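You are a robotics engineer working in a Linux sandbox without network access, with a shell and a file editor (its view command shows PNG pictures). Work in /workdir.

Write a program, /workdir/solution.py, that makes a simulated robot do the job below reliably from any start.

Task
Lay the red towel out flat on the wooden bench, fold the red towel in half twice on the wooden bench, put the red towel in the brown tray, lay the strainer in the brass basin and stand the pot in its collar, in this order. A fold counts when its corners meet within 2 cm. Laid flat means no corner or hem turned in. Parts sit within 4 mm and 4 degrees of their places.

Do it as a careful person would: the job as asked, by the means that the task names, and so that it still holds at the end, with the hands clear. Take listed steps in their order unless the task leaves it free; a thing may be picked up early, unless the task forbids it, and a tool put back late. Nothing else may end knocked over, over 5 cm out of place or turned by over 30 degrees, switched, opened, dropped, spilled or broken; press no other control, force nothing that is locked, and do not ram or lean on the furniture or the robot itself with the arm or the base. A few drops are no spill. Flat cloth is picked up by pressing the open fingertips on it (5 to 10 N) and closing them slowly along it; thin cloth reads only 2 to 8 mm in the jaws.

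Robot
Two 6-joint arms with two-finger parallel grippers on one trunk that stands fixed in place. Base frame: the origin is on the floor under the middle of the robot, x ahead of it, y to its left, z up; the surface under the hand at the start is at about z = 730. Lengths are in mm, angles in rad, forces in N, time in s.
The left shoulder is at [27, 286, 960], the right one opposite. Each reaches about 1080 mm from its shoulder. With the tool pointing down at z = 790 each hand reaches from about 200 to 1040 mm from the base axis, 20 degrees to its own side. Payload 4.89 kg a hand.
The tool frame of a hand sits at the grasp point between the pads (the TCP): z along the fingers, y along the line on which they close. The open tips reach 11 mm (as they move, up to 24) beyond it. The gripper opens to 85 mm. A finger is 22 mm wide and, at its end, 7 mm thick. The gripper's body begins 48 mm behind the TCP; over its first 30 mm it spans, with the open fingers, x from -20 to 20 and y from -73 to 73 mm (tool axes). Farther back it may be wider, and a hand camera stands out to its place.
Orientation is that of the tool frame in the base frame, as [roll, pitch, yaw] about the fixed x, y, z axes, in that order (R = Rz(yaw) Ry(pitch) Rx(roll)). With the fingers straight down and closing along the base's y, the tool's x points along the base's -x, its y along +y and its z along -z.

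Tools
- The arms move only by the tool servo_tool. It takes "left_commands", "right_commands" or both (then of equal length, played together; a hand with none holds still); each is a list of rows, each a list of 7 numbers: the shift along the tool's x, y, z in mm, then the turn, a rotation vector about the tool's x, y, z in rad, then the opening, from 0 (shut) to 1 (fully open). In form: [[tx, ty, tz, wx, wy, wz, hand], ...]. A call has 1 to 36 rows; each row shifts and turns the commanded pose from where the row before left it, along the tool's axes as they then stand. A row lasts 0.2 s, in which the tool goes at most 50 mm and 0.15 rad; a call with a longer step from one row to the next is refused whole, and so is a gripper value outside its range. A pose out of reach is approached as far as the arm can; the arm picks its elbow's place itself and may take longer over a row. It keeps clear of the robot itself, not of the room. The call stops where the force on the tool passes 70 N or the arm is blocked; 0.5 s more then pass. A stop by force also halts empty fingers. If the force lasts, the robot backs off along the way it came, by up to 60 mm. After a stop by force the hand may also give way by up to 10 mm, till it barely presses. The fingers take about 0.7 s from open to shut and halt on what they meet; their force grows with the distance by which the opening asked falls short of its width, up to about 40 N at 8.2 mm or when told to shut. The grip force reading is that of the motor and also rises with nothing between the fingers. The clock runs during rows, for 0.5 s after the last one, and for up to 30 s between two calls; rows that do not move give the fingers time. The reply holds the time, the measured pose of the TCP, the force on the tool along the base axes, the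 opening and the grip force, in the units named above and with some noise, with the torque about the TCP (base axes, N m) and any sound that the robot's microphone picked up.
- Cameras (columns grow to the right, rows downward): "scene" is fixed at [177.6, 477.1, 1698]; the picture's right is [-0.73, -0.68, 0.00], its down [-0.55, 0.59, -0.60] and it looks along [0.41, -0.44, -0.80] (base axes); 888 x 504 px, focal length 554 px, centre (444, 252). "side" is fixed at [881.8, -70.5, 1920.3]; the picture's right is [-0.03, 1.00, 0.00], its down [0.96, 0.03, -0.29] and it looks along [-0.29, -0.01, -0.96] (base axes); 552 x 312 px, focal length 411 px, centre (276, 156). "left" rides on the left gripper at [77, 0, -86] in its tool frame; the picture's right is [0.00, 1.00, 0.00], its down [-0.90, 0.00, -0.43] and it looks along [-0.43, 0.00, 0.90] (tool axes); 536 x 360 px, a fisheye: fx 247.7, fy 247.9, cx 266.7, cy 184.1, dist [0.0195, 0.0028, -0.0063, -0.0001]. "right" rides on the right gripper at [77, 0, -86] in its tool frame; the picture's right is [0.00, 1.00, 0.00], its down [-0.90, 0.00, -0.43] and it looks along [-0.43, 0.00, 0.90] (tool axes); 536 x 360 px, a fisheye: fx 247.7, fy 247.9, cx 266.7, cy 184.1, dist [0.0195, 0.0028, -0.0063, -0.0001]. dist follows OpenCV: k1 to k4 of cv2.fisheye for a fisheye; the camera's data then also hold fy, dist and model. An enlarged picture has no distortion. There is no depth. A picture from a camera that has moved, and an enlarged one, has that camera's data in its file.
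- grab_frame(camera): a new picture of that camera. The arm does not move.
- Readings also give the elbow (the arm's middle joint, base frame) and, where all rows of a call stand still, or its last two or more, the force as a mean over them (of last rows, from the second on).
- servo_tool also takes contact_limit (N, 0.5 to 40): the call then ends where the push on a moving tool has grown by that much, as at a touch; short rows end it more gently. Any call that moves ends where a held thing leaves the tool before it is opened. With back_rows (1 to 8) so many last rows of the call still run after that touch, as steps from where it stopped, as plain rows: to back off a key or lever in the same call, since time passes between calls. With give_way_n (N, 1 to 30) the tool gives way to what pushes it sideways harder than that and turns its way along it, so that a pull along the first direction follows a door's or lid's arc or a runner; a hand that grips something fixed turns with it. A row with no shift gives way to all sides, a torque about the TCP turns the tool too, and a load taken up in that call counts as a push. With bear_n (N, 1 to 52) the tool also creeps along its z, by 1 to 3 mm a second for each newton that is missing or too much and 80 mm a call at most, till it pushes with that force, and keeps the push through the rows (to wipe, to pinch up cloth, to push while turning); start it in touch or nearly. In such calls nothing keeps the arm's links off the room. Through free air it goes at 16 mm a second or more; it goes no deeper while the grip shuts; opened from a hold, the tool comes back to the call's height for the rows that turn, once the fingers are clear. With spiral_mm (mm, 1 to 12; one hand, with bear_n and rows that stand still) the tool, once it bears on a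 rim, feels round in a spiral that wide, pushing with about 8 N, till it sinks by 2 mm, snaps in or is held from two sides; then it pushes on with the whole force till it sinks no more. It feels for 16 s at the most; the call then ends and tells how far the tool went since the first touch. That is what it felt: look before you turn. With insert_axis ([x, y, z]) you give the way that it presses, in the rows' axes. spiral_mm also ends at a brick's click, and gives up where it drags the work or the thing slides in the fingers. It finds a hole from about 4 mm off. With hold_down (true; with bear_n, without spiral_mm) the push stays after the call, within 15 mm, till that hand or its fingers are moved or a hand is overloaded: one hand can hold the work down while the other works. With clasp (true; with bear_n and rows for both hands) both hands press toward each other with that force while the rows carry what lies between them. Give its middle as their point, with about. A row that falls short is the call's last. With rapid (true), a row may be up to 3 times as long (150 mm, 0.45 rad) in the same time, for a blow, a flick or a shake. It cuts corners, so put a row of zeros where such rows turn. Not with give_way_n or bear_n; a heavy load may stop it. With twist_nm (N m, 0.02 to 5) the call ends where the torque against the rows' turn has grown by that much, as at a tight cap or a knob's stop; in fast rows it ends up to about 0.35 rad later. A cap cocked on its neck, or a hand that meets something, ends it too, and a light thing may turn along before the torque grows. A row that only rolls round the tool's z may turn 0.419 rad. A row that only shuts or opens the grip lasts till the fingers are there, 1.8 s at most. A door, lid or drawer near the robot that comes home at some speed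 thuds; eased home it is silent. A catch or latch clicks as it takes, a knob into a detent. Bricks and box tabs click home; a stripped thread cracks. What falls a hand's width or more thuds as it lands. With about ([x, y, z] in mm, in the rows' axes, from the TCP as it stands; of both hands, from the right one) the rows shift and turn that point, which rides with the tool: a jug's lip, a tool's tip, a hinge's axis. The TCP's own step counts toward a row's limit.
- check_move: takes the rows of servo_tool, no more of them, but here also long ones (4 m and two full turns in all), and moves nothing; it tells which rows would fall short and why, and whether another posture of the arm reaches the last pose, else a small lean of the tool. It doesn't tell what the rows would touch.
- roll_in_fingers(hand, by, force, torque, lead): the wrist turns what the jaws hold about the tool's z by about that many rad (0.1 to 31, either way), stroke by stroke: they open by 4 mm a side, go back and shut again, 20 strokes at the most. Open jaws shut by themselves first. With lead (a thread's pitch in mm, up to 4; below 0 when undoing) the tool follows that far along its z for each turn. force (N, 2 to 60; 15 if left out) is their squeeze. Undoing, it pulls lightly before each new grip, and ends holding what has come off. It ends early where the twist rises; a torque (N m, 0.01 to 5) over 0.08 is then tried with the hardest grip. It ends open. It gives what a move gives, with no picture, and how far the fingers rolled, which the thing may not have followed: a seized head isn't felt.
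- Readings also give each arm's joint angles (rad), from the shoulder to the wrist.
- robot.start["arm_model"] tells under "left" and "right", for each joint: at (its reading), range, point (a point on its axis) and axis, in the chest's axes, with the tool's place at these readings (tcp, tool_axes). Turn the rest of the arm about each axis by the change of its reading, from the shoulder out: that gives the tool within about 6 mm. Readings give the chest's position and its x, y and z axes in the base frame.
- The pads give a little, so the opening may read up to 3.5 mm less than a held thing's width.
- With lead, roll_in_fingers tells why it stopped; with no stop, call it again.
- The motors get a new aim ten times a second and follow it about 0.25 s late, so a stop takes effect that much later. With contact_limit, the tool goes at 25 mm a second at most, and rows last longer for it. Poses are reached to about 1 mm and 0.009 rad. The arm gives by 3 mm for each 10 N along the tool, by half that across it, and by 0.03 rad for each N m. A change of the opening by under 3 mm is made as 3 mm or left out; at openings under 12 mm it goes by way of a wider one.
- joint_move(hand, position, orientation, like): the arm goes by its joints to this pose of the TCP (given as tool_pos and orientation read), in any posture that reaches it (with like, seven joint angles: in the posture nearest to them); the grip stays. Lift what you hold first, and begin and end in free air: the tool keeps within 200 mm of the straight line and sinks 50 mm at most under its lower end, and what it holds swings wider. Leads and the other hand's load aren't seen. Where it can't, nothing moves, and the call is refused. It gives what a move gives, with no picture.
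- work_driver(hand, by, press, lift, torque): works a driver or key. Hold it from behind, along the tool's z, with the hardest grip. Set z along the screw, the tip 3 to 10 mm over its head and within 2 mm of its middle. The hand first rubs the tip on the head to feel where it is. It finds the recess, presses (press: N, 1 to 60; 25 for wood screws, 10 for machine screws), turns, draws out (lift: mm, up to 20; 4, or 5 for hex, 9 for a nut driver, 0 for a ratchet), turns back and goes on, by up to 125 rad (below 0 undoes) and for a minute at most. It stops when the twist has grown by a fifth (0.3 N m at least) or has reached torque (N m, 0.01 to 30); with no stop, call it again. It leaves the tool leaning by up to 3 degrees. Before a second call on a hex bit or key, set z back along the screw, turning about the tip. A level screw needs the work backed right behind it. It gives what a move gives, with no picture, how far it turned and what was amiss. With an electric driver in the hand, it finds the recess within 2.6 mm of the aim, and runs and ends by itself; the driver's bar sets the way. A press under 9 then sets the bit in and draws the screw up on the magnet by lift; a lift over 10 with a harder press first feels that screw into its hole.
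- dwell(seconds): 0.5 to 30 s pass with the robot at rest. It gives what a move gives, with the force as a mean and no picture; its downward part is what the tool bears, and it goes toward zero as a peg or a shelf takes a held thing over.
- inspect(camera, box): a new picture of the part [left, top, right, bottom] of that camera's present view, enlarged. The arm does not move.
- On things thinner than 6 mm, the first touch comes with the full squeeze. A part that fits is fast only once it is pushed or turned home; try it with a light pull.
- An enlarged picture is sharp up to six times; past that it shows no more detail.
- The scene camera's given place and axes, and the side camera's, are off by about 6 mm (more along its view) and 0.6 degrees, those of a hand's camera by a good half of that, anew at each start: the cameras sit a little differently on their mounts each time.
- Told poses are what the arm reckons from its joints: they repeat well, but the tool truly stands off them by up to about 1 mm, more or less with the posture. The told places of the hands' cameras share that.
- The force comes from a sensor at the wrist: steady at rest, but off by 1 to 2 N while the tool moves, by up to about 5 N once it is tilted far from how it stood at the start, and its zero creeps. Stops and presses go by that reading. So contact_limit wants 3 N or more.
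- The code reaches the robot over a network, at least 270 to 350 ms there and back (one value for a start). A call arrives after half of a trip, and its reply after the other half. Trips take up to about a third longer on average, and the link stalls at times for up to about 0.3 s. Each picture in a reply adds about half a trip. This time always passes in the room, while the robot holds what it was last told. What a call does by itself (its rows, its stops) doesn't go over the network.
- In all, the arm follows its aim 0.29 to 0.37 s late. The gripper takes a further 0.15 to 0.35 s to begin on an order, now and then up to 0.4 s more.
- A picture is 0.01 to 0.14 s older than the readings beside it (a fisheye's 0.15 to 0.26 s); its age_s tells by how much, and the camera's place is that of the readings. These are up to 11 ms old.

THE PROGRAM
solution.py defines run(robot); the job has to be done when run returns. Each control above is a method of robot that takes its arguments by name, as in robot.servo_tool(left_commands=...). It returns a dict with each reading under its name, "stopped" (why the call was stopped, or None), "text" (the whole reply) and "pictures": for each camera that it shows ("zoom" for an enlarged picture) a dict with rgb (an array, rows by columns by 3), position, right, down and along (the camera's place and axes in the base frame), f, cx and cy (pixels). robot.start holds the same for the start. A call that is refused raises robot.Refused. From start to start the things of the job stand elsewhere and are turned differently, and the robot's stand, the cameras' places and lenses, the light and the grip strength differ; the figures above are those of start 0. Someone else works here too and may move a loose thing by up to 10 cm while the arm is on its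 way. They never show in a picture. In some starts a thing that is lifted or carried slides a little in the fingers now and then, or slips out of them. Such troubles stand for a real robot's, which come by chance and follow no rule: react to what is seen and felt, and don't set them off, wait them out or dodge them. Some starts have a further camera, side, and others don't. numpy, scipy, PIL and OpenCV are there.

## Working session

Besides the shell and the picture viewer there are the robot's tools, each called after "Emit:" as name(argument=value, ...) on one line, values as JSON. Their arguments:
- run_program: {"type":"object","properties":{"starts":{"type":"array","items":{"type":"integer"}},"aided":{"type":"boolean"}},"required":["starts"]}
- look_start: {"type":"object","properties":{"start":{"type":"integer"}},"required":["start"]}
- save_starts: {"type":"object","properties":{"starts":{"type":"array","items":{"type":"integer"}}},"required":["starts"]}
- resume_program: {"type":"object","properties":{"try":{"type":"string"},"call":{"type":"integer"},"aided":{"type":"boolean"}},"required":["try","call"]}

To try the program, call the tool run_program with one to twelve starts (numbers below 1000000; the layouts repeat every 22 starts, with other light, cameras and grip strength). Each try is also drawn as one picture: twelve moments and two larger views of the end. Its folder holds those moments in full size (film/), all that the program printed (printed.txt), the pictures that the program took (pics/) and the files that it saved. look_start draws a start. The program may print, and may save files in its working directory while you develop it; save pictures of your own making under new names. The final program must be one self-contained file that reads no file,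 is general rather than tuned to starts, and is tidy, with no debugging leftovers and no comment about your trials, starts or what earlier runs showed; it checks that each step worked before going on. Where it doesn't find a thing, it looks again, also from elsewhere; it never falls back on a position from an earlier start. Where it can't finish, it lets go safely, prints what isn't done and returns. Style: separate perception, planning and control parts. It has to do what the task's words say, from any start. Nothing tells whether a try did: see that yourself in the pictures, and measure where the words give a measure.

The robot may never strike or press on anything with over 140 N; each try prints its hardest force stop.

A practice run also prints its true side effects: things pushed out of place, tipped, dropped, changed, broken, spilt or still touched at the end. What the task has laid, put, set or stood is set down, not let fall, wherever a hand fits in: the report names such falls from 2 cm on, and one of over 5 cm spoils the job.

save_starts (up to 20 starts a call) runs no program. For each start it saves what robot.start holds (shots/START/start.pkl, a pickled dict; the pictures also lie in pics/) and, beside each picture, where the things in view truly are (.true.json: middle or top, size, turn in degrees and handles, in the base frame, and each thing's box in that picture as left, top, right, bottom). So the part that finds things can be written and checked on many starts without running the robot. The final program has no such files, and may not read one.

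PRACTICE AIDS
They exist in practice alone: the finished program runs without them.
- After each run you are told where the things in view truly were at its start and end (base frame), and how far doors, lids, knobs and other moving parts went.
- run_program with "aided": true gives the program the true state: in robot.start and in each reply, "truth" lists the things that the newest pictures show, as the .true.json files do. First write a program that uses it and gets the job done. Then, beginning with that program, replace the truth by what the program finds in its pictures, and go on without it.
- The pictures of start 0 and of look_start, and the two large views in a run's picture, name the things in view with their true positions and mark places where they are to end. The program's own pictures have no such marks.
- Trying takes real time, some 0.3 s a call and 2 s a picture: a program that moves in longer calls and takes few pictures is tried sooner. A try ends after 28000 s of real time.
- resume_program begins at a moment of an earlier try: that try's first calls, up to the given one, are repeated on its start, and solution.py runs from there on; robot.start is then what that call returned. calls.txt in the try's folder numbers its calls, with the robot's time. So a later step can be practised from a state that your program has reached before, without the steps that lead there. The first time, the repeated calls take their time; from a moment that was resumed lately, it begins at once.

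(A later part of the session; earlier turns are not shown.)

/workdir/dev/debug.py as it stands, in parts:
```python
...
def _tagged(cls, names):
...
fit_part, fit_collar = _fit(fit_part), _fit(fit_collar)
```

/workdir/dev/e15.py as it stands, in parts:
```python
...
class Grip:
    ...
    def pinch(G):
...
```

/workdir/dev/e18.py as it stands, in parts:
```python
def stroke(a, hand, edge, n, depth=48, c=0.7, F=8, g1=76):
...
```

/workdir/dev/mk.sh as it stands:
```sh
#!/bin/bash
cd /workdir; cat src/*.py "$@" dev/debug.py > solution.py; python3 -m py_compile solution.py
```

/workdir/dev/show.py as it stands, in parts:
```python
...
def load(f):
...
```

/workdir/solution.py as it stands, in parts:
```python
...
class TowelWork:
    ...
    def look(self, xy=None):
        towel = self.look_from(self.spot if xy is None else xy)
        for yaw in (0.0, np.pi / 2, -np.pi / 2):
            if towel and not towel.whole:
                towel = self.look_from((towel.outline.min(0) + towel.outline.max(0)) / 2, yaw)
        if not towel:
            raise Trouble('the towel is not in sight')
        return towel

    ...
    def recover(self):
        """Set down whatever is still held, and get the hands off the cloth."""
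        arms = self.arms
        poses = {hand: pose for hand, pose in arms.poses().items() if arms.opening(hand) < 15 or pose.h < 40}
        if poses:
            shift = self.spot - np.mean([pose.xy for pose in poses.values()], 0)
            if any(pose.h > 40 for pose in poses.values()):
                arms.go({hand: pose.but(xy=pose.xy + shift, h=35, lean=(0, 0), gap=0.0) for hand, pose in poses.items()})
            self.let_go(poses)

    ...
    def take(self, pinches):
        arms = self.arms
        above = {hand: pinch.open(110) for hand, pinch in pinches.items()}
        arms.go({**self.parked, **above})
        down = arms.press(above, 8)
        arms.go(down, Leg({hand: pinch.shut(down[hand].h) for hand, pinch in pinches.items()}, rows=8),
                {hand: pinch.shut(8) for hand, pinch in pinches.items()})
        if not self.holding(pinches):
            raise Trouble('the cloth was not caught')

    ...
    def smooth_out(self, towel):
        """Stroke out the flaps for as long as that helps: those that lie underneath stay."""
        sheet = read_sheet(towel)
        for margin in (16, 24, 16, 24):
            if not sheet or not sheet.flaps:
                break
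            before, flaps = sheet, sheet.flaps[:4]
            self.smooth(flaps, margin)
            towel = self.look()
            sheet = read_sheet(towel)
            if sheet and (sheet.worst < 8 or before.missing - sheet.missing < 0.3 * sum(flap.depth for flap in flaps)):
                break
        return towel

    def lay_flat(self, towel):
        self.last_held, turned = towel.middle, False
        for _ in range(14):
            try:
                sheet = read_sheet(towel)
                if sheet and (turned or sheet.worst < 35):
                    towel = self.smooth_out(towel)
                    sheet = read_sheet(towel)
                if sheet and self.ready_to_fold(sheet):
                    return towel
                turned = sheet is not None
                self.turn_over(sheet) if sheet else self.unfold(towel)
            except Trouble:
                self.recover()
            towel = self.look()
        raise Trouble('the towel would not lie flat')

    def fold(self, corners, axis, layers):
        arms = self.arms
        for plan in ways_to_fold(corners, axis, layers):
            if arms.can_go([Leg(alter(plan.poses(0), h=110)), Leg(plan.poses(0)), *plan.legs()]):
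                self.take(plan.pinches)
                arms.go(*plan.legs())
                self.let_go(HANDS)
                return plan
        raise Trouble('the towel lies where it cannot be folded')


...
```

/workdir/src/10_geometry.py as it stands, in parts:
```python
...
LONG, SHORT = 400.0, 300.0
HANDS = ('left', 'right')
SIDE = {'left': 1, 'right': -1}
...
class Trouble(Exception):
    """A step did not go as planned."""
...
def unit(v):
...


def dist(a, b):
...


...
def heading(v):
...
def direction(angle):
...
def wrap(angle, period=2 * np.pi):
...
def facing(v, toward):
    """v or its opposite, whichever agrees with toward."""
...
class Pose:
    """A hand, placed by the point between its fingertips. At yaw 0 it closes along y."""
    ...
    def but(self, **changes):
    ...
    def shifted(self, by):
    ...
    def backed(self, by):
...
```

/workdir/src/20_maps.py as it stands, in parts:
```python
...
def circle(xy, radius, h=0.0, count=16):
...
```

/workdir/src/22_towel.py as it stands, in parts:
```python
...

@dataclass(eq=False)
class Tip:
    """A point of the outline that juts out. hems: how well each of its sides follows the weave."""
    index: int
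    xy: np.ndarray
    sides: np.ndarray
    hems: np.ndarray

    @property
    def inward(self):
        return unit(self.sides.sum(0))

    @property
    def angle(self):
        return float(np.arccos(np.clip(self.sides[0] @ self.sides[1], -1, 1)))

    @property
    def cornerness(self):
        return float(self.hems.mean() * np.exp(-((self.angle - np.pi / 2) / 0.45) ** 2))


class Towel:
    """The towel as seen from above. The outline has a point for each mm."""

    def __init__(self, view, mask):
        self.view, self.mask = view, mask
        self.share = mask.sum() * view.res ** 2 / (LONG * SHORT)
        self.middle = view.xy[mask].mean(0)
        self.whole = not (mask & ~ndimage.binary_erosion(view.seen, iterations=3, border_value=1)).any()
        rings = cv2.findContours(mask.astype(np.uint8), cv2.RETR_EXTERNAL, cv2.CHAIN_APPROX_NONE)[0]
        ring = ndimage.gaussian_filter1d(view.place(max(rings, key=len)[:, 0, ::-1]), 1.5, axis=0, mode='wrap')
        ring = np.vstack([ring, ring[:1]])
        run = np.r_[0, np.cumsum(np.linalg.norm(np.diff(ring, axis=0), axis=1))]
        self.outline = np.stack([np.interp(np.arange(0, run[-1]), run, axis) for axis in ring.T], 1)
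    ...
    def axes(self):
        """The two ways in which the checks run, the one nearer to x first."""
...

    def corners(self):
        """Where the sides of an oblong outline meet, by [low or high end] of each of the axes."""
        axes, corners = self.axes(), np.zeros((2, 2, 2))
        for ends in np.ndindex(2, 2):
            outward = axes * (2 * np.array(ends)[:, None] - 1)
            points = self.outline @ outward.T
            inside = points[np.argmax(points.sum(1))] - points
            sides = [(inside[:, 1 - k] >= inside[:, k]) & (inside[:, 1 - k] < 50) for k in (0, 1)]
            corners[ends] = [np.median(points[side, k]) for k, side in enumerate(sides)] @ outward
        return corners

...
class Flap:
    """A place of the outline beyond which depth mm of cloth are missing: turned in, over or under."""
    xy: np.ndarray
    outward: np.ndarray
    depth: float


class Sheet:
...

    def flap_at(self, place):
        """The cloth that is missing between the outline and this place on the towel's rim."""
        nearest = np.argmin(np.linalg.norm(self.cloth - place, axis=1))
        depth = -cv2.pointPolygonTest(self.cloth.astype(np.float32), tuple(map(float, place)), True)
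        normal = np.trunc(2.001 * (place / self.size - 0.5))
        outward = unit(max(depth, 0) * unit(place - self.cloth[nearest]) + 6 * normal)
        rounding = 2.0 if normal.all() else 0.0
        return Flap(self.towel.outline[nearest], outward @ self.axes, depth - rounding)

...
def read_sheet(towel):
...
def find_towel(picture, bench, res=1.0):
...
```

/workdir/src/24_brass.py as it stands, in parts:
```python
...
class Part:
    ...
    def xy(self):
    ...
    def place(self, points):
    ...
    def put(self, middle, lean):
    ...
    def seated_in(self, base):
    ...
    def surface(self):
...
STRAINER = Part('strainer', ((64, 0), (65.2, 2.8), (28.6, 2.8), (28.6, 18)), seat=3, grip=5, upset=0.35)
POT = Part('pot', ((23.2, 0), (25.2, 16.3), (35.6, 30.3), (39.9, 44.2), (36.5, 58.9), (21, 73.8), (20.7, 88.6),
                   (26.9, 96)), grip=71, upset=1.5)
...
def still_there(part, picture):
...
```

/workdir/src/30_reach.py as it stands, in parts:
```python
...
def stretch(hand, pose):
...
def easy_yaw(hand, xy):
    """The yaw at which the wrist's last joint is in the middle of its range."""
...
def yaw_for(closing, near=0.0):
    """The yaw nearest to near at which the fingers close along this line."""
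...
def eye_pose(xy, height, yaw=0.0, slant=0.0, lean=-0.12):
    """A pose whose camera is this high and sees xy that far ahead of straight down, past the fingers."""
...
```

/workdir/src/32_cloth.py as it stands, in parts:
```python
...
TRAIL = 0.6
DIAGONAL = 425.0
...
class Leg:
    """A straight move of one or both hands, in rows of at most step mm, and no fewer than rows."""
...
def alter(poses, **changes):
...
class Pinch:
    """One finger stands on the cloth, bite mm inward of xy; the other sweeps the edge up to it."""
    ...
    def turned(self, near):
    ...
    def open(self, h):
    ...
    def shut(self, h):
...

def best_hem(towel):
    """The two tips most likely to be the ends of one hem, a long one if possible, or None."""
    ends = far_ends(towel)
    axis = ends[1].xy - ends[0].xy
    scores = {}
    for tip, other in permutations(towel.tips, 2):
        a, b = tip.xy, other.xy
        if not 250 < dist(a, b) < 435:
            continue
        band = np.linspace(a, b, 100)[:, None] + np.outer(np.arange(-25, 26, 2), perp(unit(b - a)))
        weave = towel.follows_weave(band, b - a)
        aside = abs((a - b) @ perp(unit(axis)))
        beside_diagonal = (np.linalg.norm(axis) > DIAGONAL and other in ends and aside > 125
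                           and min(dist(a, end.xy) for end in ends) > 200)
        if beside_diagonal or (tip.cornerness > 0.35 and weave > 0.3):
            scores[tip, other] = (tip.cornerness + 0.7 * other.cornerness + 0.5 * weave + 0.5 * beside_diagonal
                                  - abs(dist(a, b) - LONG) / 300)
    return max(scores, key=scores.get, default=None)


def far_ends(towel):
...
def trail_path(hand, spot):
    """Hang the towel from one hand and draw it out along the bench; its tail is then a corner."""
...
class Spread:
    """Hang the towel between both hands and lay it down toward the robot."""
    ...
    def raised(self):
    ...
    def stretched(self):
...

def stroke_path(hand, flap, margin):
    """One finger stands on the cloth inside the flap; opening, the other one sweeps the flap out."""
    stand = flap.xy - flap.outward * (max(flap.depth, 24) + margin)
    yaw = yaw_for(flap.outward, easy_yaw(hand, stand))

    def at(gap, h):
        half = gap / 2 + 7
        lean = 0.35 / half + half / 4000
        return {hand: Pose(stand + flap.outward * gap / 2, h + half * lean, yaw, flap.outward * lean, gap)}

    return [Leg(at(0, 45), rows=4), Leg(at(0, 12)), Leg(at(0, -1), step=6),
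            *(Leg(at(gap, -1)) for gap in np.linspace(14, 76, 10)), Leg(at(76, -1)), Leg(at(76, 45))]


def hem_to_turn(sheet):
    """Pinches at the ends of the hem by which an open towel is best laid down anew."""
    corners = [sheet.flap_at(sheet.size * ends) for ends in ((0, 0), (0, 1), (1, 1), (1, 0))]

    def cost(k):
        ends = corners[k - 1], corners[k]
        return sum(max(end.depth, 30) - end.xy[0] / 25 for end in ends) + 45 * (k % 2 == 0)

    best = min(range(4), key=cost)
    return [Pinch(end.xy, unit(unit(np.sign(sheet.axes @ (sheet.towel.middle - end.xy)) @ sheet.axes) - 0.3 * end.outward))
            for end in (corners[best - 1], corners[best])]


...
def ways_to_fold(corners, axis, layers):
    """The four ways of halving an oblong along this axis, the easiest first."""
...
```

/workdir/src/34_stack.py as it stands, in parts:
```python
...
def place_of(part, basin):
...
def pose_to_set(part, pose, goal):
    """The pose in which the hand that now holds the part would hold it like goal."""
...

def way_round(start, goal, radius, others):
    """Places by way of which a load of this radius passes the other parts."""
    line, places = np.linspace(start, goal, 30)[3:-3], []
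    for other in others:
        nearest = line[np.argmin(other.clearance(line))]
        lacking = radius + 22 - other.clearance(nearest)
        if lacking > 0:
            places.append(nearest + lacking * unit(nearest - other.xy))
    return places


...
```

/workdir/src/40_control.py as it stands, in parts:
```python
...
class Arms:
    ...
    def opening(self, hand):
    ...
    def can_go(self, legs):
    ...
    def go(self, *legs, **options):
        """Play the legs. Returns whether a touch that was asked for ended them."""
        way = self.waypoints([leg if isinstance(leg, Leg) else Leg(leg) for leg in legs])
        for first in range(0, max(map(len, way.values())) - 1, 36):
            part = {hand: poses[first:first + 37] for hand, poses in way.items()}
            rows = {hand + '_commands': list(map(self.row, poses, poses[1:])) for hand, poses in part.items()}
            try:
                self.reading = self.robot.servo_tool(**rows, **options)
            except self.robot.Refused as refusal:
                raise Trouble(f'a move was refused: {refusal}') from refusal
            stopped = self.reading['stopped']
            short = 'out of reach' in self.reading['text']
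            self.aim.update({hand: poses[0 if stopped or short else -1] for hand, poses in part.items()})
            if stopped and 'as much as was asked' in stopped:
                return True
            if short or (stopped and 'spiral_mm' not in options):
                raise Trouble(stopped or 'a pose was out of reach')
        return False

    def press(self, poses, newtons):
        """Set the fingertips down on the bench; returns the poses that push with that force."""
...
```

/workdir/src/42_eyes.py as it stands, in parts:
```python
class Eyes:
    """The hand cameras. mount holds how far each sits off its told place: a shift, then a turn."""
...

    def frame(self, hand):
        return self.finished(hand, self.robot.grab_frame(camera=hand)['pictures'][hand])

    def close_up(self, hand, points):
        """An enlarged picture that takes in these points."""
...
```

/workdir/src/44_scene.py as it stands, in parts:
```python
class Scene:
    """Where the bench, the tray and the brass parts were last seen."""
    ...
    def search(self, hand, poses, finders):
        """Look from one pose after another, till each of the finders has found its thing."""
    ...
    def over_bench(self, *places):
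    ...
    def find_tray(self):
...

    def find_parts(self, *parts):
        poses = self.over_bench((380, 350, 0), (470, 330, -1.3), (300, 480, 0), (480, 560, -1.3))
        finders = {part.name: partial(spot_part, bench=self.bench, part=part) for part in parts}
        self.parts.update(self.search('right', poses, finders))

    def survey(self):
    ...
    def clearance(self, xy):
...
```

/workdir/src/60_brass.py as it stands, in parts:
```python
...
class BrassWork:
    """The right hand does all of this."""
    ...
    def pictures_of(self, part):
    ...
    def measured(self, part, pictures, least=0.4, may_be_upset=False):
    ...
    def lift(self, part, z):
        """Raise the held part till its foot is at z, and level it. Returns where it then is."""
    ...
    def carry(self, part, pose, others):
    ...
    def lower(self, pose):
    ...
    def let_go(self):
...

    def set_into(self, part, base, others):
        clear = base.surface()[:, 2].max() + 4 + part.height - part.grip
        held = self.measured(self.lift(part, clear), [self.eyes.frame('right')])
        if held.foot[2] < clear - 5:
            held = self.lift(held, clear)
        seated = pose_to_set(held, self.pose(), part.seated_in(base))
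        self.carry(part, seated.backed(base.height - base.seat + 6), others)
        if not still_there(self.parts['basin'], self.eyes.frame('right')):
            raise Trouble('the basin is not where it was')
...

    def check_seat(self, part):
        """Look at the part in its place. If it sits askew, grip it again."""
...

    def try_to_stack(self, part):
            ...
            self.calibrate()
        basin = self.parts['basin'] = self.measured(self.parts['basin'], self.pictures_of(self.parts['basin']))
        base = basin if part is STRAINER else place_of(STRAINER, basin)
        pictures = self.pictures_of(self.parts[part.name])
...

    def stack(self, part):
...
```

Emit:
run_program(starts=[102,108], aided=true)

```text
start 102: the program ran to its end; ended at 311 s after 172 calls; force stops 0; side effects: none; picture: runs/036_start102/film.png
truly, at the start (base frame, mm): red towel middle [494.0, 95.0, 750.0], its own corners [[559.0, -6.0, 731.0], [466.0, 112.0, 731.0], [401.0, 51.0, 731.0], [600.0, 108.0, 731.0]], 23% lying open; wooden bench top [628.0, -320.0, 730.0], turned 90.0 degrees; towel tray top [362.0, -573.0, 735.0], turned -93.0 degrees; brass basin middle [592.0, -478.0, 755.0], turned -89.0 degrees; brass strainer middle [586.0, -686.0, 744.0], turned 93.0 degrees; brass water pot middle [744.0, -608.0, 783.0], turned 32.0 degrees; brown tray middle [362.0, -573.0, 741.0], turned -93.0 degrees; reed mat middle [642.0, -561.0, 732.0], turned -89.0 degrees
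truly, at the end (base frame, mm): red towel middle [494.0, 95.0, 750.0], its own corners [[559.0, -6.0, 731.0], [466.0, 112.0, 731.0], [401.0, 51.0, 731.0], [600.0, 108.0, 731.0]], 23% lying open; wooden bench top [628.0, -320.0, 730.0], turned 90.0 degrees; towel tray top [362.0, -573.0, 735.0], turned -93.0 degrees; brass basin middle [595.0, -479.0, 755.0], turned -88.0 degrees; brass strainer middle [595.0, -478.0, 776.0], turned 97.0 degrees; brass water pot middle [594.0, -479.0, 818.0], turned 32.0 degrees; brown tray middle [362.0, -573.0, 741.0], turned -93.0 degrees; reed mat middle [642.0, -561.0, 732.0], turned -89.0 degrees
strainer [-4.1  1.8] dh 1.5 F [-0.6  0.5  4.2] T [-0.09 -0.01  0.02] r [  6. -25.] stop [ 0.3  -0.11 -0.04] 10
strainer [ 4.1 -1.8] dh -0.7 F [ 0.3 -1.3  3.3] T [-0.01  0.03  0.  ] r [-11.   6.] stop [ 1.   -0.05  0.02] 0
strainer [1.8 4.1] dh 7.0 F [-0.5 -0.3  2.6] T [ 0.13 -0.15 -0.01] r [63. 53.] stop [ 0.5   0.07 -0.06] 1
strainer [-1.8 -4.1] dh 6.7 F [-0.2 -0.1  1.3] T [ 0.02  0.   -0.02] r [ 4. 17.] stop [ 0.1   0.03 -0.01] 1
final dh 1.0
strainer [-4.1  1.8] dh 3.3 F [2.  0.4 2.4] T [-0.1   0.12  0.  ] r [-70. -45.] stop [ 0.3  -0.05  0.04] 5
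strainer [ 4.1 -1.8] dh 0.8 F [-0.2 -1.2  3.9] T [0.17 0.   0.03] r [ 1. 51.] stop [ 1.6   0.15 -0.03] 3
strainer [1.8 4.1] dh 6.2 F [-1.  -0.6  4.2] T [ 0.2  -0.18  0.02] r [48. 51.] stop [ 0.8   0.05 -0.15] 1
strainer [-1.8 -4.1] dh 6.1 F [-0.3 -0.6  1.9] T [-0.11  0.02 -0.01] r [ -7. -50.] stop [-0.5  -0.02 -0.06] 0
final dh -1.6
pot [-4.4  0.9] dh 15.3 F [0.5 1.  4.4] T [-0.13  0.07  0.01] r [-26. -50.] stop [ 0.7  -0.05  0.01] 1
pot [ 4.4 -0.9] dh 16.2 F [-0.8 -0.3  5.3] T [ 0.04 -0.04  0.02] r [22. 13.] stop [ 1.1   0.06 -0.06] 1
pot [0.9 4.4] dh 0.5 F [-0.8  0.4  5.2] T [-0.14 -0.02 -0.01] r [ 18. -34.] stop [ 0.8  -0.2  -0.01] 1
pot [-0.9 -4.4] dh 15.7 F [-0.3  0.1  5.3] T [ 0.02 -0.01 -0.01] r [7. 2.] stop [0.5  0.06 0.01] 1
final dh 0.4

start 108: the program ran to its end; ended at 400 s after 197 calls; force stops 0; side effects: none; picture: runs/036_start108/film.png
truly, at the start (base frame, mm): red towel middle [521.0, 123.0, 751.0], its own corners [[622.0, 66.0, 731.0], [481.0, 127.0, 731.0], [477.0, 63.0, 731.0], [583.0, 198.0, 731.0]], 21% lying open; wooden bench top [628.0, -320.0, 730.0], turned 90.0 degrees; towel tray top [371.0, -543.0, 735.0], turned -87.0 degrees; brass basin middle [591.0, -486.0, 755.0], turned -89.0 degrees; brass strainer middle [617.0, -677.0, 744.0], turned 72.0 degrees; brass water pot middle [779.0, -635.0, 782.0], turned 47.0 degrees; brown tray middle [371.0, -543.0, 741.0], turned -87.0 degrees; reed mat middle [641.0, -568.0, 732.0], turned -89.0 degrees
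truly, at the end (base frame, mm): red towel middle [521.0, 123.0, 751.0], its own corners [[622.0, 66.0, 731.0], [481.0, 127.0, 731.0], [477.0, 63.0, 731.0], [583.0, 198.0, 731.0]], 21% lying open; wooden bench top [628.0, -320.0, 730.0], turned 90.0 degrees; towel tray top [371.0, -543.0, 735.0], turned -87.0 degrees; brass basin middle [593.0, -487.0, 755.0], turned -89.0 degrees; brass strainer middle [595.0, -488.0, 776.0], turned 68.0 degrees; brass water pot middle [729.0, -600.0, 773.0], turned 77.0 degrees; reed mat middle [642.0, -568.0, 732.0], turned -89.0 degrees; brown tray middle [371.0, -543.0, 741.0], turned -87.0 degrees
strainer [-3.7  2.5] dh 1.0 F [-0.5 -0.1  4.6] T [ 0.01 -0.05  0.02] r [13.  2.] stop [ 2.8   0.01 -0.1 ] 6
strainer [ 3.7 -2.5] dh 2.7 F [0.  0.1 0.8] T [-0.03  0.05  0.  ] r [-63. -41.] stop [-0.2   0.03  0.05] 8
strainer [2.5 3.7] dh 5.7 F [-0.3  0.3  4.6] T [ 0.05 -0.1   0.02] r [23.  9.] stop [ 1.1  -0.06 -0.02] 2
strainer [-2.5 -3.7] dh 8.5 F [-0.3  0.7  4.8] T [-0.24  0.13 -0.01] r [-26. -54.] stop [ 0.6  -0.11 -0.02] 1
final dh 0.7
pot [-4.1  1.8] dh 15.6 F [ 0.7 -0.2  4.8] T [ 0.05  0.06 -0.01] r [-26.  14.] stop [0.   0.03 0.01] 1
pot [ 4.1 -1.8] dh 0.9 F [-0.2  0.9  4.9] T [-0.1   0.04  0.01] r [ -5. -37.] stop [ 0.2  -0.08  0.11] 1
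pot [1.8 4.1] dh 15.9 F [-0.8  0.2  5. ] T [-0.08 -0.04  0.01] r [ 22. -20.] stop [ 0.1  -0.12  0.07] 1
pot [-1.8 -4.1] dh 16.1 F [0.4 0.1 3.9] T [0.03 0.02 0.01] r [-15.   5.] stop [-0.2   0.07 -0.05] 2
final dh 15.1
EXC Trouble('the pot is not where it was')
```

```bash
cd /workdir && python3 - <<'EOF'
import re
def sub(f, a, b):
    s = open(f).read(); assert s.count(a) == 1, (f, a, s.count(a)); open(f, 'w').write(s.replace(a, b))
open('dev/ed.py','w').write('''def sub(f, a, b):
    f = '/workdir/src/' + f
    s = open(f).read(); assert s.count(a) == 1, (f, a, s.count(a)); open(f, 'w').write(s.replace(a, b))
def between(f, a, b, new):
    f = '/workdir/src/' + f
    s = open(f).read(); assert s.count(a) == 1, (f, a, s.count(a)); i = s.index(a); j = s.index(b, i + 1) if b else len(s); open(f, 'w').write(s[:i] + new + s[j:])
''')
exec(open('dev/ed.py').read())
between('60_brass.py', '    def set_into', '    def check_seat', '''    def held_above(self, part, z):
        """Lift the part and see how it sits in the fingers. One picture cannot tell a slight lean."""
        seen = self.measured(self.lift(part, z), [self.eyes.frame('right')])
        if np.hypot(*seen.lean) < 0.07:
            seen = seen.put(seen.middle, (0, 0))
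        return self.lift(seen, z) if seen.foot[2] < z - 5 else seen

    def set_into(self, part, base, others):
        depth = base.height - base.seat
        held = self.held_above(part, base.surface()[:, 2].max() + 4 + part.height - part.grip)
        seated = pose_to_set(held, self.pose(), part.seated_in(base))
        self.carry(part, seated.backed(depth + 6), others)
        if not still_there(self.parts['basin'], self.eyes.frame('right')):
            raise Trouble('the basin is not where it was')
        for pose in round_about(seated):
            self.go(pose.backed(depth + 6), step=5)
            self.lower(pose.backed(-7))
            if self.pose().h < seated.h + depth / 2:
                return self.let_go()
            self.go(self.pose().backed(6), step=5)
        raise Trouble(f'the {part.name} would not go into the {base.name}')

''')
sub('34_stack.py', 'def way_round(', '''def round_about(pose):
    """The pose, then those close round it, for a part that stops on the rim of its place."""
    ways = direction(np.pi / 3 * np.array([0, 3, 1, 4, 2, 5]))
    return [pose, *(pose.shifted(pose.axes()[:, :2] @ (3.5 * way)) for way in ways)]


def way_round(''')
sub('60_brass.py', "base = basin if part is STRAINER else place_of(STRAINER, basin)", "base = basin if part is STRAINER else fit_collar(place_of(STRAINER, basin), pictures).part")
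sub('60_brass.py', """        basin = self.parts['basin'] = self.measured(self.parts['basin'], self.pictures_of(self.parts['basin']))
""", """        pictures = self.pictures_of(self.parts['basin'])
        basin = self.parts['basin'] = self.measured(self.parts['basin'], pictures)
""")
sub('40_control.py', "if short or (stopped and 'spiral_mm' not in options):", "if short or stopped:")

# ---- cloth planning
between('32_cloth.py', 'def stroke_path', 'def hem_to_turn', '''@dataclass
class Stroke:
    """One finger stands on the cloth; the other slides outward and back as the hand opens to these gaps."""
    stand: np.ndarray
    outward: np.ndarray
    gaps: np.ndarray

    def ends(self):
        return self.stand + np.outer([0, max(self.gaps)], self.outward)

    def legs(self, hand):
        yaw = yaw_for(self.outward, easy_yaw(hand, self.stand))

        def at(gap, h):
            half = gap / 2 + 7
            lean = 0.35 / half + half / 4000
            return {hand: Pose(self.stand + self.outward * gap / 2, h + half * lean, yaw, self.outward * lean, gap)}

        return [Leg(at(0, 45), rows=4), Leg(at(0, 12)), Leg(at(0, -1), step=6), *(Leg(at(gap, -1)) for gap in self.gaps),
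                Leg(at(self.gaps[-1], -1)), Leg(at(self.gaps[-1], 45))]


def sweeping(flap, margin=18):
    """The stroke that sweeps out a flap that lies on top."""
    return Stroke(flap.xy - flap.outward * (max(flap.depth, 24) + margin), flap.outward, np.linspace(14, 76, 10))


def easing(tip, outward):
    """The stroke that presses down a corner which has kept a curl, and arches it the other way."""
    return Stroke(tip - 54 * outward, outward, np.r_[14:51:6, 50, 50, 44:25:-6, 24])


''')
sub('32_cloth.py', 'def best_hem(towel):', '''def work_spot(bench, tray, parts):
    """Where both hands reach the open towel, well to the left of everything else."""
    taken = max(tray.xy[1] + tray.SIZE[1] / 2, *(part.xy[1] + part.radius for part in parts))
    return np.array([max(bench.low[0] + 230, 580), min(max(taken + 290, 40), bench.high[1] - 240)])


def best_hem(towel):''')
open('src/32_cloth.py', 'a').write('''class Stowing:
    """Lift the folded towel by the middle of its spine, and lay it in the tray with its open side first."""

    def __init__(self, spine, middle):
        self.pinch = Pinch(spine, unit(middle - spine), 36).turned(easy_yaw('right', spine) - 0.5)
        self.width = 2 * dist(middle, spine)
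        self.drop = self.width - self.pinch.bite

    def pose(self, tray, back, h, lean=0.0):
        way = facing(tray.axes()[0], self.pinch.inward)
        yaw = self.pinch.yaw + wrap(heading(way) - heading(self.pinch.inward))
        return {'right': Pose(tray.xy + (self.width / 2 - back) * way, h, yaw, lean * way, 0.0)}

    def carried(self, tray):
        start, ahead, h = self.pinch.shut(0), self.drop * self.pinch.inward, self.drop + 85
        return [Leg({'right': start.but(xy=start.xy + 0.25 * ahead, h=0.6 * self.drop)}, step=15),
                Leg({'right': start.but(xy=start.xy + 0.6 * ahead, h=h)}, step=15),
                Leg(self.pose(tray, self.width / 2, h), step=25, rows=3)]

    def laid(self, tray):
        drop = self.drop
        return [Leg(self.pose(tray, 0, drop + 75), step=20), Leg(self.pose(tray, -8, drop + 15), step=12),
                Leg(self.pose(tray, 40, drop - 7), step=10), Leg(self.pose(tray, drop - 15, 33, TRAIL), step=12),
                Leg(self.pose(tray, drop + 6, 20, TRAIL), step=8)]


''')
sub('22_towel.py', '    def flap_at(self', '''    def corners(self):
        """Where the corners are if they lie flat, by [low or high end] of the short and the long hems."""
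        corners, scale = np.zeros((2, 2, 2)), np.array([SHORT, LONG]) / self.size
        for ends in np.ndindex(2, 2):
            to_go = (self.size * ends - self.cloth) * scale
            near = np.linalg.norm(to_go, axis=1) < 90
            corners[ends] = np.median((self.towel.outline + to_go @ self.axes)[near], 0)
        return corners

    def flap_at(self''')
EOF
cat > dev/t_c1.py <<'EOF'
exec(open('/workdir/dev/show.py').read().split("def draw")[0])
for f in sys.argv[1:]:
    p,T,b=load(f)
    if T['red towel']['lies_open']<.97: continue
    t=find_towel(p,b); s=read_sheet(t)
    if not s or s.worst>12: continue
    K=np.array(T['red towel']['own_corners'])[:,:2]
    for n,C in (('mask',t.corners()),('latt',s.corners())):
        C=C.reshape(4,2); E=np.array([c-min(K,key=lambda k:dist(k,c)) for c in C]); print(f[5:22],n,'mean',E.mean(0).round(1),(E-E.mean(0)).round(1).tolist())
EOF
python3 dev/t_c1.py runs/024_*/p*smooth.pkl runs/024_*/p*spread.pkl runs/024_*/p*over.pkl
```

```text
024_start2/p007_s mask mean [ 1.8 -1.6] [[-1.5, -1.1], [6.4, -2.4], [-3.2, 4.6], [-1.7, -1.1]]
024_start2/p007_s latt mean [-0.7 -1.5] [[-3.5, -2.0], [2.6, -0.3], [0.6, 4.0], [0.3, -1.8]]
024_start4/p010_s mask mean [-1.7 -1.7] [[4.1, 4.0], [1.7, 1.1], [-4.8, 3.1], [-1.0, -8.3]]
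024_start4/p010_s latt mean [ 0.5 -1.6] [[0.9, 1.9], [-1.0, 1.4], [-1.9, 2.9], [1.9, -6.3]]
024_start0/p011_t mask mean [-0.9  0.7] [[0.0, -6.0], [4.7, 4.8], [-3.3, 3.6], [-1.4, -2.4]]
024_start0/p011_t latt mean [-0.2  1.8] [[-1.4, -8.9], [1.8, 6.6], [-1.8, 3.6], [1.4, -1.3]]
```

```bash
cd /workdir && cat > src/50_towel.py <<'EOF'
# ---------------------------------------------------------------------------
# The job: the towel
# ---------------------------------------------------------------------------

class TowelWork:
    def __init__(self, arms, eyes, scene):
        self.arms, self.eyes, self.scene, self.bench = arms, eyes, scene, scene.bench
        self.spot = self.last_held = work_spot(scene.bench, scene.tray, scene.parts.values())
        self.parked = {hand: Pose(self.spot + [-60, SIDE[hand] * 470], 250) for hand in HANDS}

    def look_from(self, xy, yaw=0.0):
        self.arms.go({'left': eye_pose(xy, 500, yaw), 'right': self.parked['right']})
        return find_towel(self.eyes.close_up('left', circle(xy, 330)), self.bench)

    def look(self):
        towel = self.look_from(self.spot) or self.look_from(self.scene.find_towel().middle)
        for yaw in (0.0, np.pi / 2, -np.pi / 2):
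            if towel and not towel.whole:
                towel = self.look_from((towel.outline.min(0) + towel.outline.max(0)) / 2, yaw)
        if not towel:
            raise Trouble('the towel is not in sight')
        return towel

    def calibrate(self, towel):
        """Seen from one place with the hand turned half round, the towel shifts by twice the camera's error."""
        first, second = (self.look_from(towel.middle, yaw) for yaw in (-np.pi / 2, np.pi / 2))
        if first and second and first.whole and second.whole and dist(first.middle, second.middle) < 36:
            self.eyes.shift('left', np.r_[first.middle - second.middle, 0] / 2)

    def let_go(self, hands):
        self.arms.go(*letting_go(self.arms.poses(hands)))

    def recover(self):
        """Set down whatever is still held, and get the hands off the cloth."""
        arms = self.arms
        poses = {hand: pose for hand, pose in arms.poses().items() if arms.opening(hand) < 15 or pose.h < 40}
        if poses:
            shift = self.spot - np.mean([pose.xy for pose in poses.values()], 0)
            if any(pose.h > 40 for pose in poses.values()):
                arms.go({hand: pose.but(xy=pose.xy + shift, h=35, lean=(0, 0), gap=0.0) for hand, pose in poses.items()})
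            self.let_go(poses)

    def hand_for(self, xy):
        return 'right' if stretch('left', Pose(xy, 0.0)) > 770 else 'left'

    def take(self, pinches):
        arms = self.arms
        above = {hand: pinch.open(110) for hand, pinch in pinches.items()}
        arms.go({**self.parked, **above})
        down = arms.press(above, 8)
        arms.go(down, Leg({hand: pinch.shut(down[hand].h) for hand, pinch in pinches.items()}, rows=8),
                {hand: pinch.shut(8) for hand, pinch in pinches.items()})
        if any(arms.opening(hand) <= 1.0 for hand in pinches):
            raise Trouble('the cloth was not caught')

    def trail(self, tip):
        pinch = Pinch(tip.xy, tip.inward).turned(0.0)
        hand = self.hand_for(tip.xy)
        self.take({hand: pinch})
        self.arms.go({hand: pinch.shut(120)}, *trail_path(hand, np.minimum(self.spot, self.bench.high - 310)))
        self.last_held = self.arms.pose(hand).xy
        self.let_go([hand])

    def span(self):
        return dist(*(pose.xy for pose in self.arms.poses().values()))

    def spread(self, towel, tips):
        arms, plan = self.arms, Spread([Pinch(tip.xy, tip.inward) for tip in tips], self.spot, towel.middle)
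        self.take(plan.pinches)
        arms.go(alter(arms.poses(), h=90), plan.raised())
        arms.go(plan.stretched(), contact_limit=4)
        arms.go(*plan.laid(self.span()))
        self.let_go(HANDS)

    def turn_over(self, sheet):
        arms, plan = self.arms, Spread(hem_to_turn(sheet), self.spot, sheet.towel.middle)
        self.take(plan.pinches)
        arms.go(alter(arms.poses(), h=90), *plan.laid(self.span() + 12))
        self.let_go(HANDS)

    def unfold(self, towel):
        towel.tips = [tip for tip in towel.tips if self.scene.clearance(tip.xy) > 45]
        hem, ends = best_hem(towel), far_ends(towel)
        if hem or dist(ends[0].xy, ends[1].xy) > DIAGONAL:
            self.spread(towel, hem or ends)
        else:
            self.trail(max(towel.tips, key=lambda tip: dist(tip.xy, self.last_held) + 150 * max(0, tip.cornerness - 0.15)))

    def smooth(self, strokes):
        for hand in HANDS:
            legs = [leg for stroke in strokes if self.hand_for(stroke.stand) == hand for leg in stroke.legs(hand)]
            if legs:
                self.arms.go({**self.parked, **alter(legs[0].goals, h=100)}, *legs)

    def ready_to_fold(self, sheet):
        return sheet.worst < 10 and abs(sheet.axes[1][1]) > 0.95 and dist(sheet.towel.middle, self.spot) < 60

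    def smooth_out(self, towel):
        """Stroke out the flaps for as long as that helps: those that lie underneath stay."""
        sheet = read_sheet(towel)
        for again in range(4):
            if not sheet or not sheet.flaps:
                break
            before, flaps = sheet, sheet.flaps[:4]
            strokes = [stroke for flap in flaps for stroke in strokes_for(flap, again)]
            self.smooth([stroke for stroke in strokes if self.scene.clearance(stroke.ends()).min() > 35])
            towel = self.look()
            sheet = read_sheet(towel)
            helped = sheet and before.missing - sheet.missing > 0.3 * sum(flap.depth for flap in flaps)
            if sheet and (sheet.worst < 8 or not (helped or (sheet.worst < 24 and not again))):
                break
        return towel

    def lay_flat(self):
        turned = False
        for _ in range(14):
            try:
                towel = self.look()
                sheet = read_sheet(towel)
                if sheet and (turned or sheet.worst < 35):
                    towel = self.smooth_out(towel)
                    sheet = read_sheet(towel)
                if sheet and self.ready_to_fold(sheet):
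                    return sheet
                turned = sheet is not None
                self.turn_over(sheet) if sheet else self.unfold(towel)
            except Trouble:
                self.recover()
        raise Trouble('the towel would not lie flat')

    def fold(self, corners, axis, layers):
        arms = self.arms
        for plan in ways_to_fold(corners, axis, layers):
            if arms.can_go([Leg(alter(plan.poses(0), h=110)), Leg(plan.poses(0)), *plan.legs(), *letting_go(plan.ends)]):
                self.take(plan.pinches)
                arms.go(*plan.legs())
                self.let_go(HANDS)
                self.look()
                self.smooth(list(map(sweeping, plan.curls)))
                self.look()
                self.smooth([easing(curl.xy, curl.outward) for curl in plan.curls])
                return plan, self.look()
        raise Trouble('the towel lies where it cannot be folded')

    def stow(self, packet, opening):
        arms, scene = self.arms, self.scene
        sides = packet.corners().mean(1)
        plan = Stowing(sides[np.argmin(sides @ opening)], sides.mean(0))
        self.take({'right': plan.pinch})
        arms.go(*plan.carried(scene.tray))
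        scene.tray = find_tray(self.eyes.frame('right'), self.bench) or scene.tray
        arms.go(*plan.laid(scene.tray))
        self.let_go(['right'])
        arms.go({'right': eye_pose(scene.tray.xy, 400)})
        self.eyes.close_up('right', circle(scene.tray.xy, 220))

    def do(self):
        self.calibrate(self.look())
        self.calibrate(self.lay_flat().towel)
        _, half = self.fold(self.lay_flat().corners(), 1, 1)
        plan, packet = self.fold(half.corners(), 0, 2)
        self.stow(packet, plan.curls[0].outward)


EOF
cat > src/70_run.py <<'EOF'
def run(robot):
    arms = Arms(robot)
    eyes = Eyes(robot, arms)
    scene = Scene(arms, eyes)
    scene.survey()
    TowelWork(arms, eyes, scene).do()
    brass = BrassWork(arms, eyes, scene)
    brass.stack(STRAINER)
    brass.stack(POT)
EOF
python3 - <<'EOF'
exec(open('/workdir/dev/ed.py').read())
sub('32_cloth.py', 'def hem_to_turn', '''def strokes_for(flap, again):
    curled = flap.corner and flap.depth < 24
    if curled and (again or flap.depth < 14):
        return [easing(flap.xy + flap.outward * (flap.depth + 2), flap.outward)]
    return [sweeping(flap, 16 + 8 * (again % 2))]


def hem_to_turn''')
sub('32_cloth.py', 'def work_spot(', '''def letting_go(poses):
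    poses = alter(poses, gap=24.0)
    return [Leg(poses, rows=3), Leg({hand: pose.backed(70) for hand, pose in poses.items()})]


def work_spot(''')
sub('22_towel.py', '''    depth: float
''', '''    depth: float
    corner: bool = False
''')
sub('22_towel.py', "depth - rounding)", "depth - rounding, normal.all())")
sub('42_eyes.py', "    def frame(self", '''    def shift(self, hand, by):
        """Correct the camera's place by this much in the base frame, as the hand now stands."""
        picture, then = self.first[hand]
        axes = np.array([picture['right'], picture['down'], picture['along']])
        self.mount[hand][:3] += axes @ then.axes() @ self.arms.pose(hand).axes().T @ by

    def frame(self''')
sub('44_scene.py', "    def find_parts", '''    def find_towel(self):
        poses = self.over_bench((300, 1020, 0), (300, 760, 0), (520, 950, 0))
        return self.search('left', poses, {'towel': partial(find_towel, bench=self.bench, res=2.0)})['towel']

    def find_parts''')
s=open('/workdir/dev/debug.py').read()
s+='''
_ei = Eyes.__init__
def _eyes_init(self, *a): _ei(self, *a); SPY.truth['mount'] = self.mount
Eyes.__init__ = _eyes_init
_tagged(TowelWork, ['calibrate', 'recover'])
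def _bench(f):
    def g(self):
        f(self); b = self.bench
        SPY.truth.setdefault('wooden bench', {'top': [*(b.low + b.high) / 2, 730]})
    return g
Scene.find_bench = _bench(Scene.find_bench)
'''
open('/workdir/dev/debug.py','w').write(s)
EOF
dev/mk.sh
```

```text
(no output)
```

Emit:
run_program(starts=[110,111,114,115,117,120,125,129], aided=true)

```text
start 110: the program ran to its end; ended at 800 s after 192 calls; force stops 0; side effects: none; picture: runs/037_start110/film.png
truly, at the start (base frame, mm): red towel middle [654.0, 334.0, 752.0], its own corners [[706.0, 233.0, 731.0], [629.0, 354.0, 731.0], [566.0, 313.0, 731.0], [742.0, 354.0, 731.0]], 20% lying open; wooden bench top [728.0, -120.0, 730.0], turned 90.0 degrees; towel tray top [451.0, -402.0, 735.0], turned -88.0 degrees; brass basin middle [680.0, -301.0, 755.0], turned -90.0 degrees; brass strainer middle [707.0, -528.0, 744.0], turned 36.0 degrees; brass water pot middle [827.0, -356.0, 783.0], turned 158.0 degrees; reed mat middle [728.0, -385.0, 732.0], turned -90.0 degrees; brown tray middle [451.0, -402.0, 741.0], turned -88.0 degrees
truly, at the end (base frame, mm): red towel middle [566.0, 63.0, 732.0], its own corners [[701.0, 274.0, 731.0], [697.0, -116.0, 731.0], [430.0, -145.0, 731.0], [446.0, 227.0, 734.0]], 98% lying open; wooden bench top [728.0, -120.0, 730.0], turned 90.0 degrees; towel tray top [451.0, -402.0, 735.0], turned -88.0 degrees; brass basin middle [680.0, -301.0, 755.0], turned -90.0 degrees; brass strainer middle [707.0, -528.0, 744.0], turned 36.0 degrees; brass water pot middle [827.0, -356.0, 783.0], turned 158.0 degrees; brown tray middle [451.0, -402.0, 741.0], turned -88.0 degrees; reed mat middle [728.0, -385.0, 732.0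], turned -90.0 degrees
EXC Trouble('the towel would not lie flat')

start 111: the program ran to its end; ended at 882 s after 198 calls; force stops 0; side effects: none; picture: runs/037_start111/film.png
truly, at the start (base frame, mm): red towel middle [614.0, 176.0, 750.0], its own corners [[720.0, 119.0, 731.0], [576.0, 183.0, 731.0], [566.0, 117.0, 733.0], [693.0, 232.0, 731.0]], 21% lying open; wooden bench top [728.0, -270.0, 730.0], turned 90.0 degrees; towel tray top [455.0, -458.0, 735.0], turned -96.0 degrees; brass basin middle [698.0, -500.0, 755.0], turned -78.0 degrees; brass strainer middle [824.0, -709.0, 744.0], turned -58.0 degrees; brass water pot middle [838.0, -556.0, 783.0], turned -78.0 degrees; brown tray middle [455.0, -458.0, 741.0], turned -96.0 degrees
truly, at the end (base frame, mm): red towel middle [548.0, 41.0, 732.0], its own corners [[457.0, -163.0, 742.0], [451.0, 237.0, 734.0], [687.0, 250.0, 731.0], [668.0, -150.0, 734.0]], 90% lying open; wooden bench top [728.0, -270.0, 730.0], turned 90.0 degrees; towel tray top [455.0, -458.0, 735.0], turned -96.0 degrees; brass basin middle [698.0, -500.0, 755.0], turned -78.0 degrees; brass strainer middle [824.0, -709.0, 744.0], turned -58.0 degrees; brass water pot middle [838.0, -556.0, 783.0], turned -78.0 degrees; brown tray middle [455.0, -458.0, 741.0], turned -96.0 degrees
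EXC Trouble('the towel would not lie flat')

start 114: the program ran to its end; ended at 716 s after 180 calls; force stops 0; side effects: none; picture: runs/037_start114/film.png
truly, at the start (base frame, mm): red towel middle [759.0, 406.0, 752.0], its own corners [[857.0, 356.0, 731.0], [729.0, 414.0, 731.0], [708.0, 335.0, 731.0], [822.0, 490.0, 731.0]], 21% lying open; wooden bench top [828.0, -20.0, 730.0], turned 90.0 degrees; towel tray top [549.0, -268.0, 735.0], turned -92.0 degrees; brass basin middle [783.0, -236.0, 755.0], turned -86.0 degrees; brass strainer middle [791.0, -408.0, 744.0], turned -86.0 degrees; brass water pot middle [932.0, -419.0, 783.0], turned -165.0 degrees; dish cloth middle [179.0, -879.0, 911.0], its own corners [[332.0, -718.0, 911.0], [29.0, -726.0, 911.0], [32.0, -1030.0, 911.0], [334.0, -1022.0, 911.0]], 100% lying open
truly, at the end (base frame, mm): red towel middle [651.0, 172.0, 732.0], its own corners [[458.0, 329.0, 731.0], [859.0, 289.0, 741.0], [846.0, 12.0, 731.0], [441.0, 47.0, 737.0]], 97% lying open; wooden bench top [828.0, -20.0, 730.0], turned 90.0 degrees; towel tray top [549.0, -269.0, 735.0], turned -92.0 degrees; brass basin middle [783.0, -236.0, 755.0], turned -86.0 degrees; brass strainer middle [791.0, -408.0, 744.0], turned -86.0 degrees; brass water pot middle [932.0, -419.0, 783.0], turned -165.0 degrees
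EXC Trouble('the towel would not lie flat')

start 115: the program ran to its end; ended at 1518 s after 330 calls; force stops 0; side effects: none; picture: runs/037_start115/film.png
truly, at the start (base frame, mm): red towel middle [515.0, 289.0, 749.0], its own corners [[575.0, 185.0, 731.0], [491.0, 306.0, 733.0], [421.0, 237.0, 731.0], [623.0, 323.0, 731.0]], 22% lying open; wooden bench top [628.0, -170.0, 730.0], turned 90.0 degrees; towel tray top [355.0, -435.0, 735.0], turned -87.0 degrees; brass basin middle [585.0, -349.0, 755.0], turned -90.0 degrees; brass strainer middle [646.0, -577.0, 744.0], turned 117.0 degrees; brass water pot middle [743.0, -405.0, 783.0], turned 146.0 degrees; reed mat middle [634.0, -433.0, 732.0], turned -90.0 degrees; brown tray middle [355.0, -435.0, 741.0], turned -87.0 degrees
truly, at the end (base frame, mm): red towel middle [562.0, 51.0, 732.0], its own corners [[430.0, -156.0, 742.0], [439.0, 213.0, 748.0], [692.0, 266.0, 731.0], [709.0, -135.0, 731.0]], 98% lying open; wooden bench top [628.0, -170.0, 730.0], turned 90.0 degrees; towel tray top [355.0, -435.0, 735.0], turned -87.0 degrees; brass basin middle [585.0, -349.0, 755.0], turned -90.0 degrees; brass strainer middle [646.0, -577.0, 744.0], turned 117.0 degrees; brass water pot middle [743.0, -405.0, 783.0], turned 146.0 degrees; brown tray middle [355.0, -435.0, 741.0], turned -87.0 degrees; reed mat middle [634.0, -433.0, 732.0], turned -90.0 degrees
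EXC Trouble('the towel would not lie flat')

start 117: the program ran to its end; ended at 566 s after 181 calls; force stops 0; side effects: none; picture: runs/037_start117/film.png
truly, at the start (base frame, mm): red towel middle [537.0, 93.0, 750.0], its own corners [[608.0, -2.0, 731.0], [509.0, 106.0, 731.0], [470.0, 49.0, 731.0], [627.0, 148.0, 731.0]], 23% lying open; wooden bench top [628.0, -370.0, 730.0], turned 90.0 degrees; towel tray top [343.0, -623.0, 735.0], turned -91.0 degrees; brass basin middle [590.0, -547.0, 755.0], turned -86.0 degrees; brass strainer middle [601.0, -719.0, 744.0], turned -86.0 degrees; brass water pot middle [723.0, -694.0, 783.0], turned -177.0 degrees; brown tray middle [343.0, -623.0, 741.0], turned -91.0 degrees; reed mat middle [645.0, -627.0, 732.0], turned -86.0 degrees
truly, at the end (base frame, mm): red towel middle [351.0, -615.0, 752.0], its own corners [[291.0, -648.0, 777.0], [421.0, -542.0, 736.0], [397.0, -569.0, 736.0], [386.0, -594.0, 736.0]], 21% lying open; wooden bench top [628.0, -370.0, 730.0], turned 90.0 degrees; towel tray top [343.0, -623.0, 735.0], turned -91.0 degrees; brass basin middle [590.0, -547.0, 755.0], turned -86.0 degrees; brass strainer middle [589.0, -546.0, 776.0], turned -87.0 degrees; brass water pot middle [588.0, -545.0, 818.0], turned -177.0 degrees; brown tray middle [343.0, -623.0, 741.0], turned -91.0 degrees; reed mat middle [645.0, -627.0, 732.0], turned -86.0 degrees

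start 120: the program ran to its end; ended at 631 s after 197 calls; force stops 0; side effects: none; picture: runs/037_start120/film.png
truly, at the start (base frame, mm): red towel middle [560.0, 224.0, 750.0], its own corners [[678.0, 198.0, 731.0], [531.0, 227.0, 731.0], [512.0, 124.0, 731.0], [642.0, 304.0, 731.0]], 23% lying open; wooden bench top [678.0, -170.0, 730.0], turned 90.0 degrees; towel tray top [404.0, -454.0, 735.0], turned -88.0 degrees; brass basin middle [641.0, -263.0, 754.0], turned -62.0 degrees; brass strainer middle [698.0, -571.0, 744.0], turned 106.0 degrees; brass water pot middle [798.0, -407.0, 783.0], turned 74.0 degrees; brown tray middle [404.0, -454.0, 741.0], turned -88.0 degrees
truly, at the end (base frame, mm): red towel middle [408.0, -443.0, 746.0], its own corners [[460.0, -530.0, 736.0], [484.0, -539.0, 740.0], [490.0, -538.0, 748.0], [351.0, -439.0, 737.0]], 24% lying open; wooden bench top [678.0, -170.0, 730.0], turned 90.0 degrees; towel tray top [404.0, -454.0, 735.0], turned -88.0 degrees; brass basin middle [641.0, -263.0, 754.0], turned -62.0 degrees; brass strainer middle [641.0, -260.0, 775.0], turned 106.0 degrees; brass water pot middle [639.0, -256.0, 817.0], turned 74.0 degrees; reed mat middle [678.0, -435.0, 732.0], turned -90.0 degrees; brown tray middle [404.0, -454.0, 741.0], turned -88.0 degrees

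start 125: the program ran to its end; ended at 1099 s after 239 calls; force stops 0; side effects: none; picture: runs/037_start125/film.png
truly, at the start (base frame, mm): red towel middle [558.0, 185.0, 751.0], its own corners [[650.0, 109.0, 731.0], [524.0, 192.0, 731.0], [489.0, 122.0, 731.0], [639.0, 245.0, 731.0]], 21% lying open; wooden bench top [678.0, -270.0, 730.0], turned 90.0 degrees; towel tray top [400.0, -504.0, 735.0], turned -87.0 degrees; brass basin middle [630.0, -437.0, 755.0], turned -90.0 degrees; brass strainer middle [658.0, -650.0, 744.0], turned -84.0 degrees; brass water pot middle [814.0, -541.0, 782.0], turned -27.0 degrees; brown tray middle [400.0, -504.0, 741.0], turned -87.0 degrees; reed mat middle [678.0, -521.0, 732.0], turned -90.0 degrees
truly, at the end (base frame, mm): red towel middle [562.0, 32.0, 732.0], its own corners [[698.0, -179.0, 731.0], [698.0, 214.0, 731.0], [425.0, 235.0, 744.0], [466.0, -129.0, 734.0]], 97% lying open; wooden bench top [678.0, -270.0, 730.0], turned 90.0 degrees; towel tray top [400.0, -504.0, 735.0], turned -87.0 degrees; brass basin middle [630.0, -437.0, 755.0], turned -90.0 degrees; brass strainer middle [658.0, -650.0, 744.0], turned -84.0 degrees; brass water pot middle [814.0, -541.0, 782.0], turned -27.0 degrees; brown tray middle [400.0, -504.0, 741.0], turned -87.0 degrees; reed mat middle [678.0, -521.0, 732.0], turned -90.0 degrees
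EXC Trouble('the towel would not lie flat')

start 129: the program ran to its end; ended at 444 s after 116 calls; force stops 0; side effects: gamchha is still touched; picture: runs/037_start129/film.png
truly, at the start (base frame, mm): red towel middle [622.0, 61.0, 751.0], its own corners [[717.0, 0.0, 731.0], [591.0, 72.0, 732.0], [570.0, -6.0, 731.0], [693.0, 124.0, 731.0]], 21% lying open; wooden bench top [678.0, -370.0, 730.0], turned 90.0 degrees; towel tray top [391.0, -663.0, 735.0], turned -91.0 degrees; brass basin middle [657.0, -512.0, 755.0], turned 160.0 degrees; brass strainer middle [628.0, -723.0, 744.0], turned -90.0 degrees; brass water pot middle [787.0, -681.0, 783.0], turned 135.0 degrees; brown tray middle [391.0, -663.0, 741.0], turned -91.0 degrees; reed mat middle [678.0, -635.0, 732.0], turned -90.0 degrees
truly, at the end (base frame, mm): red towel middle [568.0, 10.0, 731.0], its own corners [[418.0, -188.0, 733.0], [447.0, 204.0, 757.0], [721.0, 206.0, 731.0], [704.0, -199.0, 736.0]], 100% lying open; wooden bench top [678.0, -370.0, 730.0], turned 90.0 degrees; towel tray top [391.0, -663.0, 735.0], turned -91.0 degrees; brass basin middle [657.0, -512.0, 755.0], turned 160.0 degrees; brass strainer middle [628.0, -723.0, 744.0], turned -90.0 degrees; brass water pot middle [787.0, -681.0, 783.0], turned 135.0 degrees
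EXC Trouble('the cloth was not caught')
```

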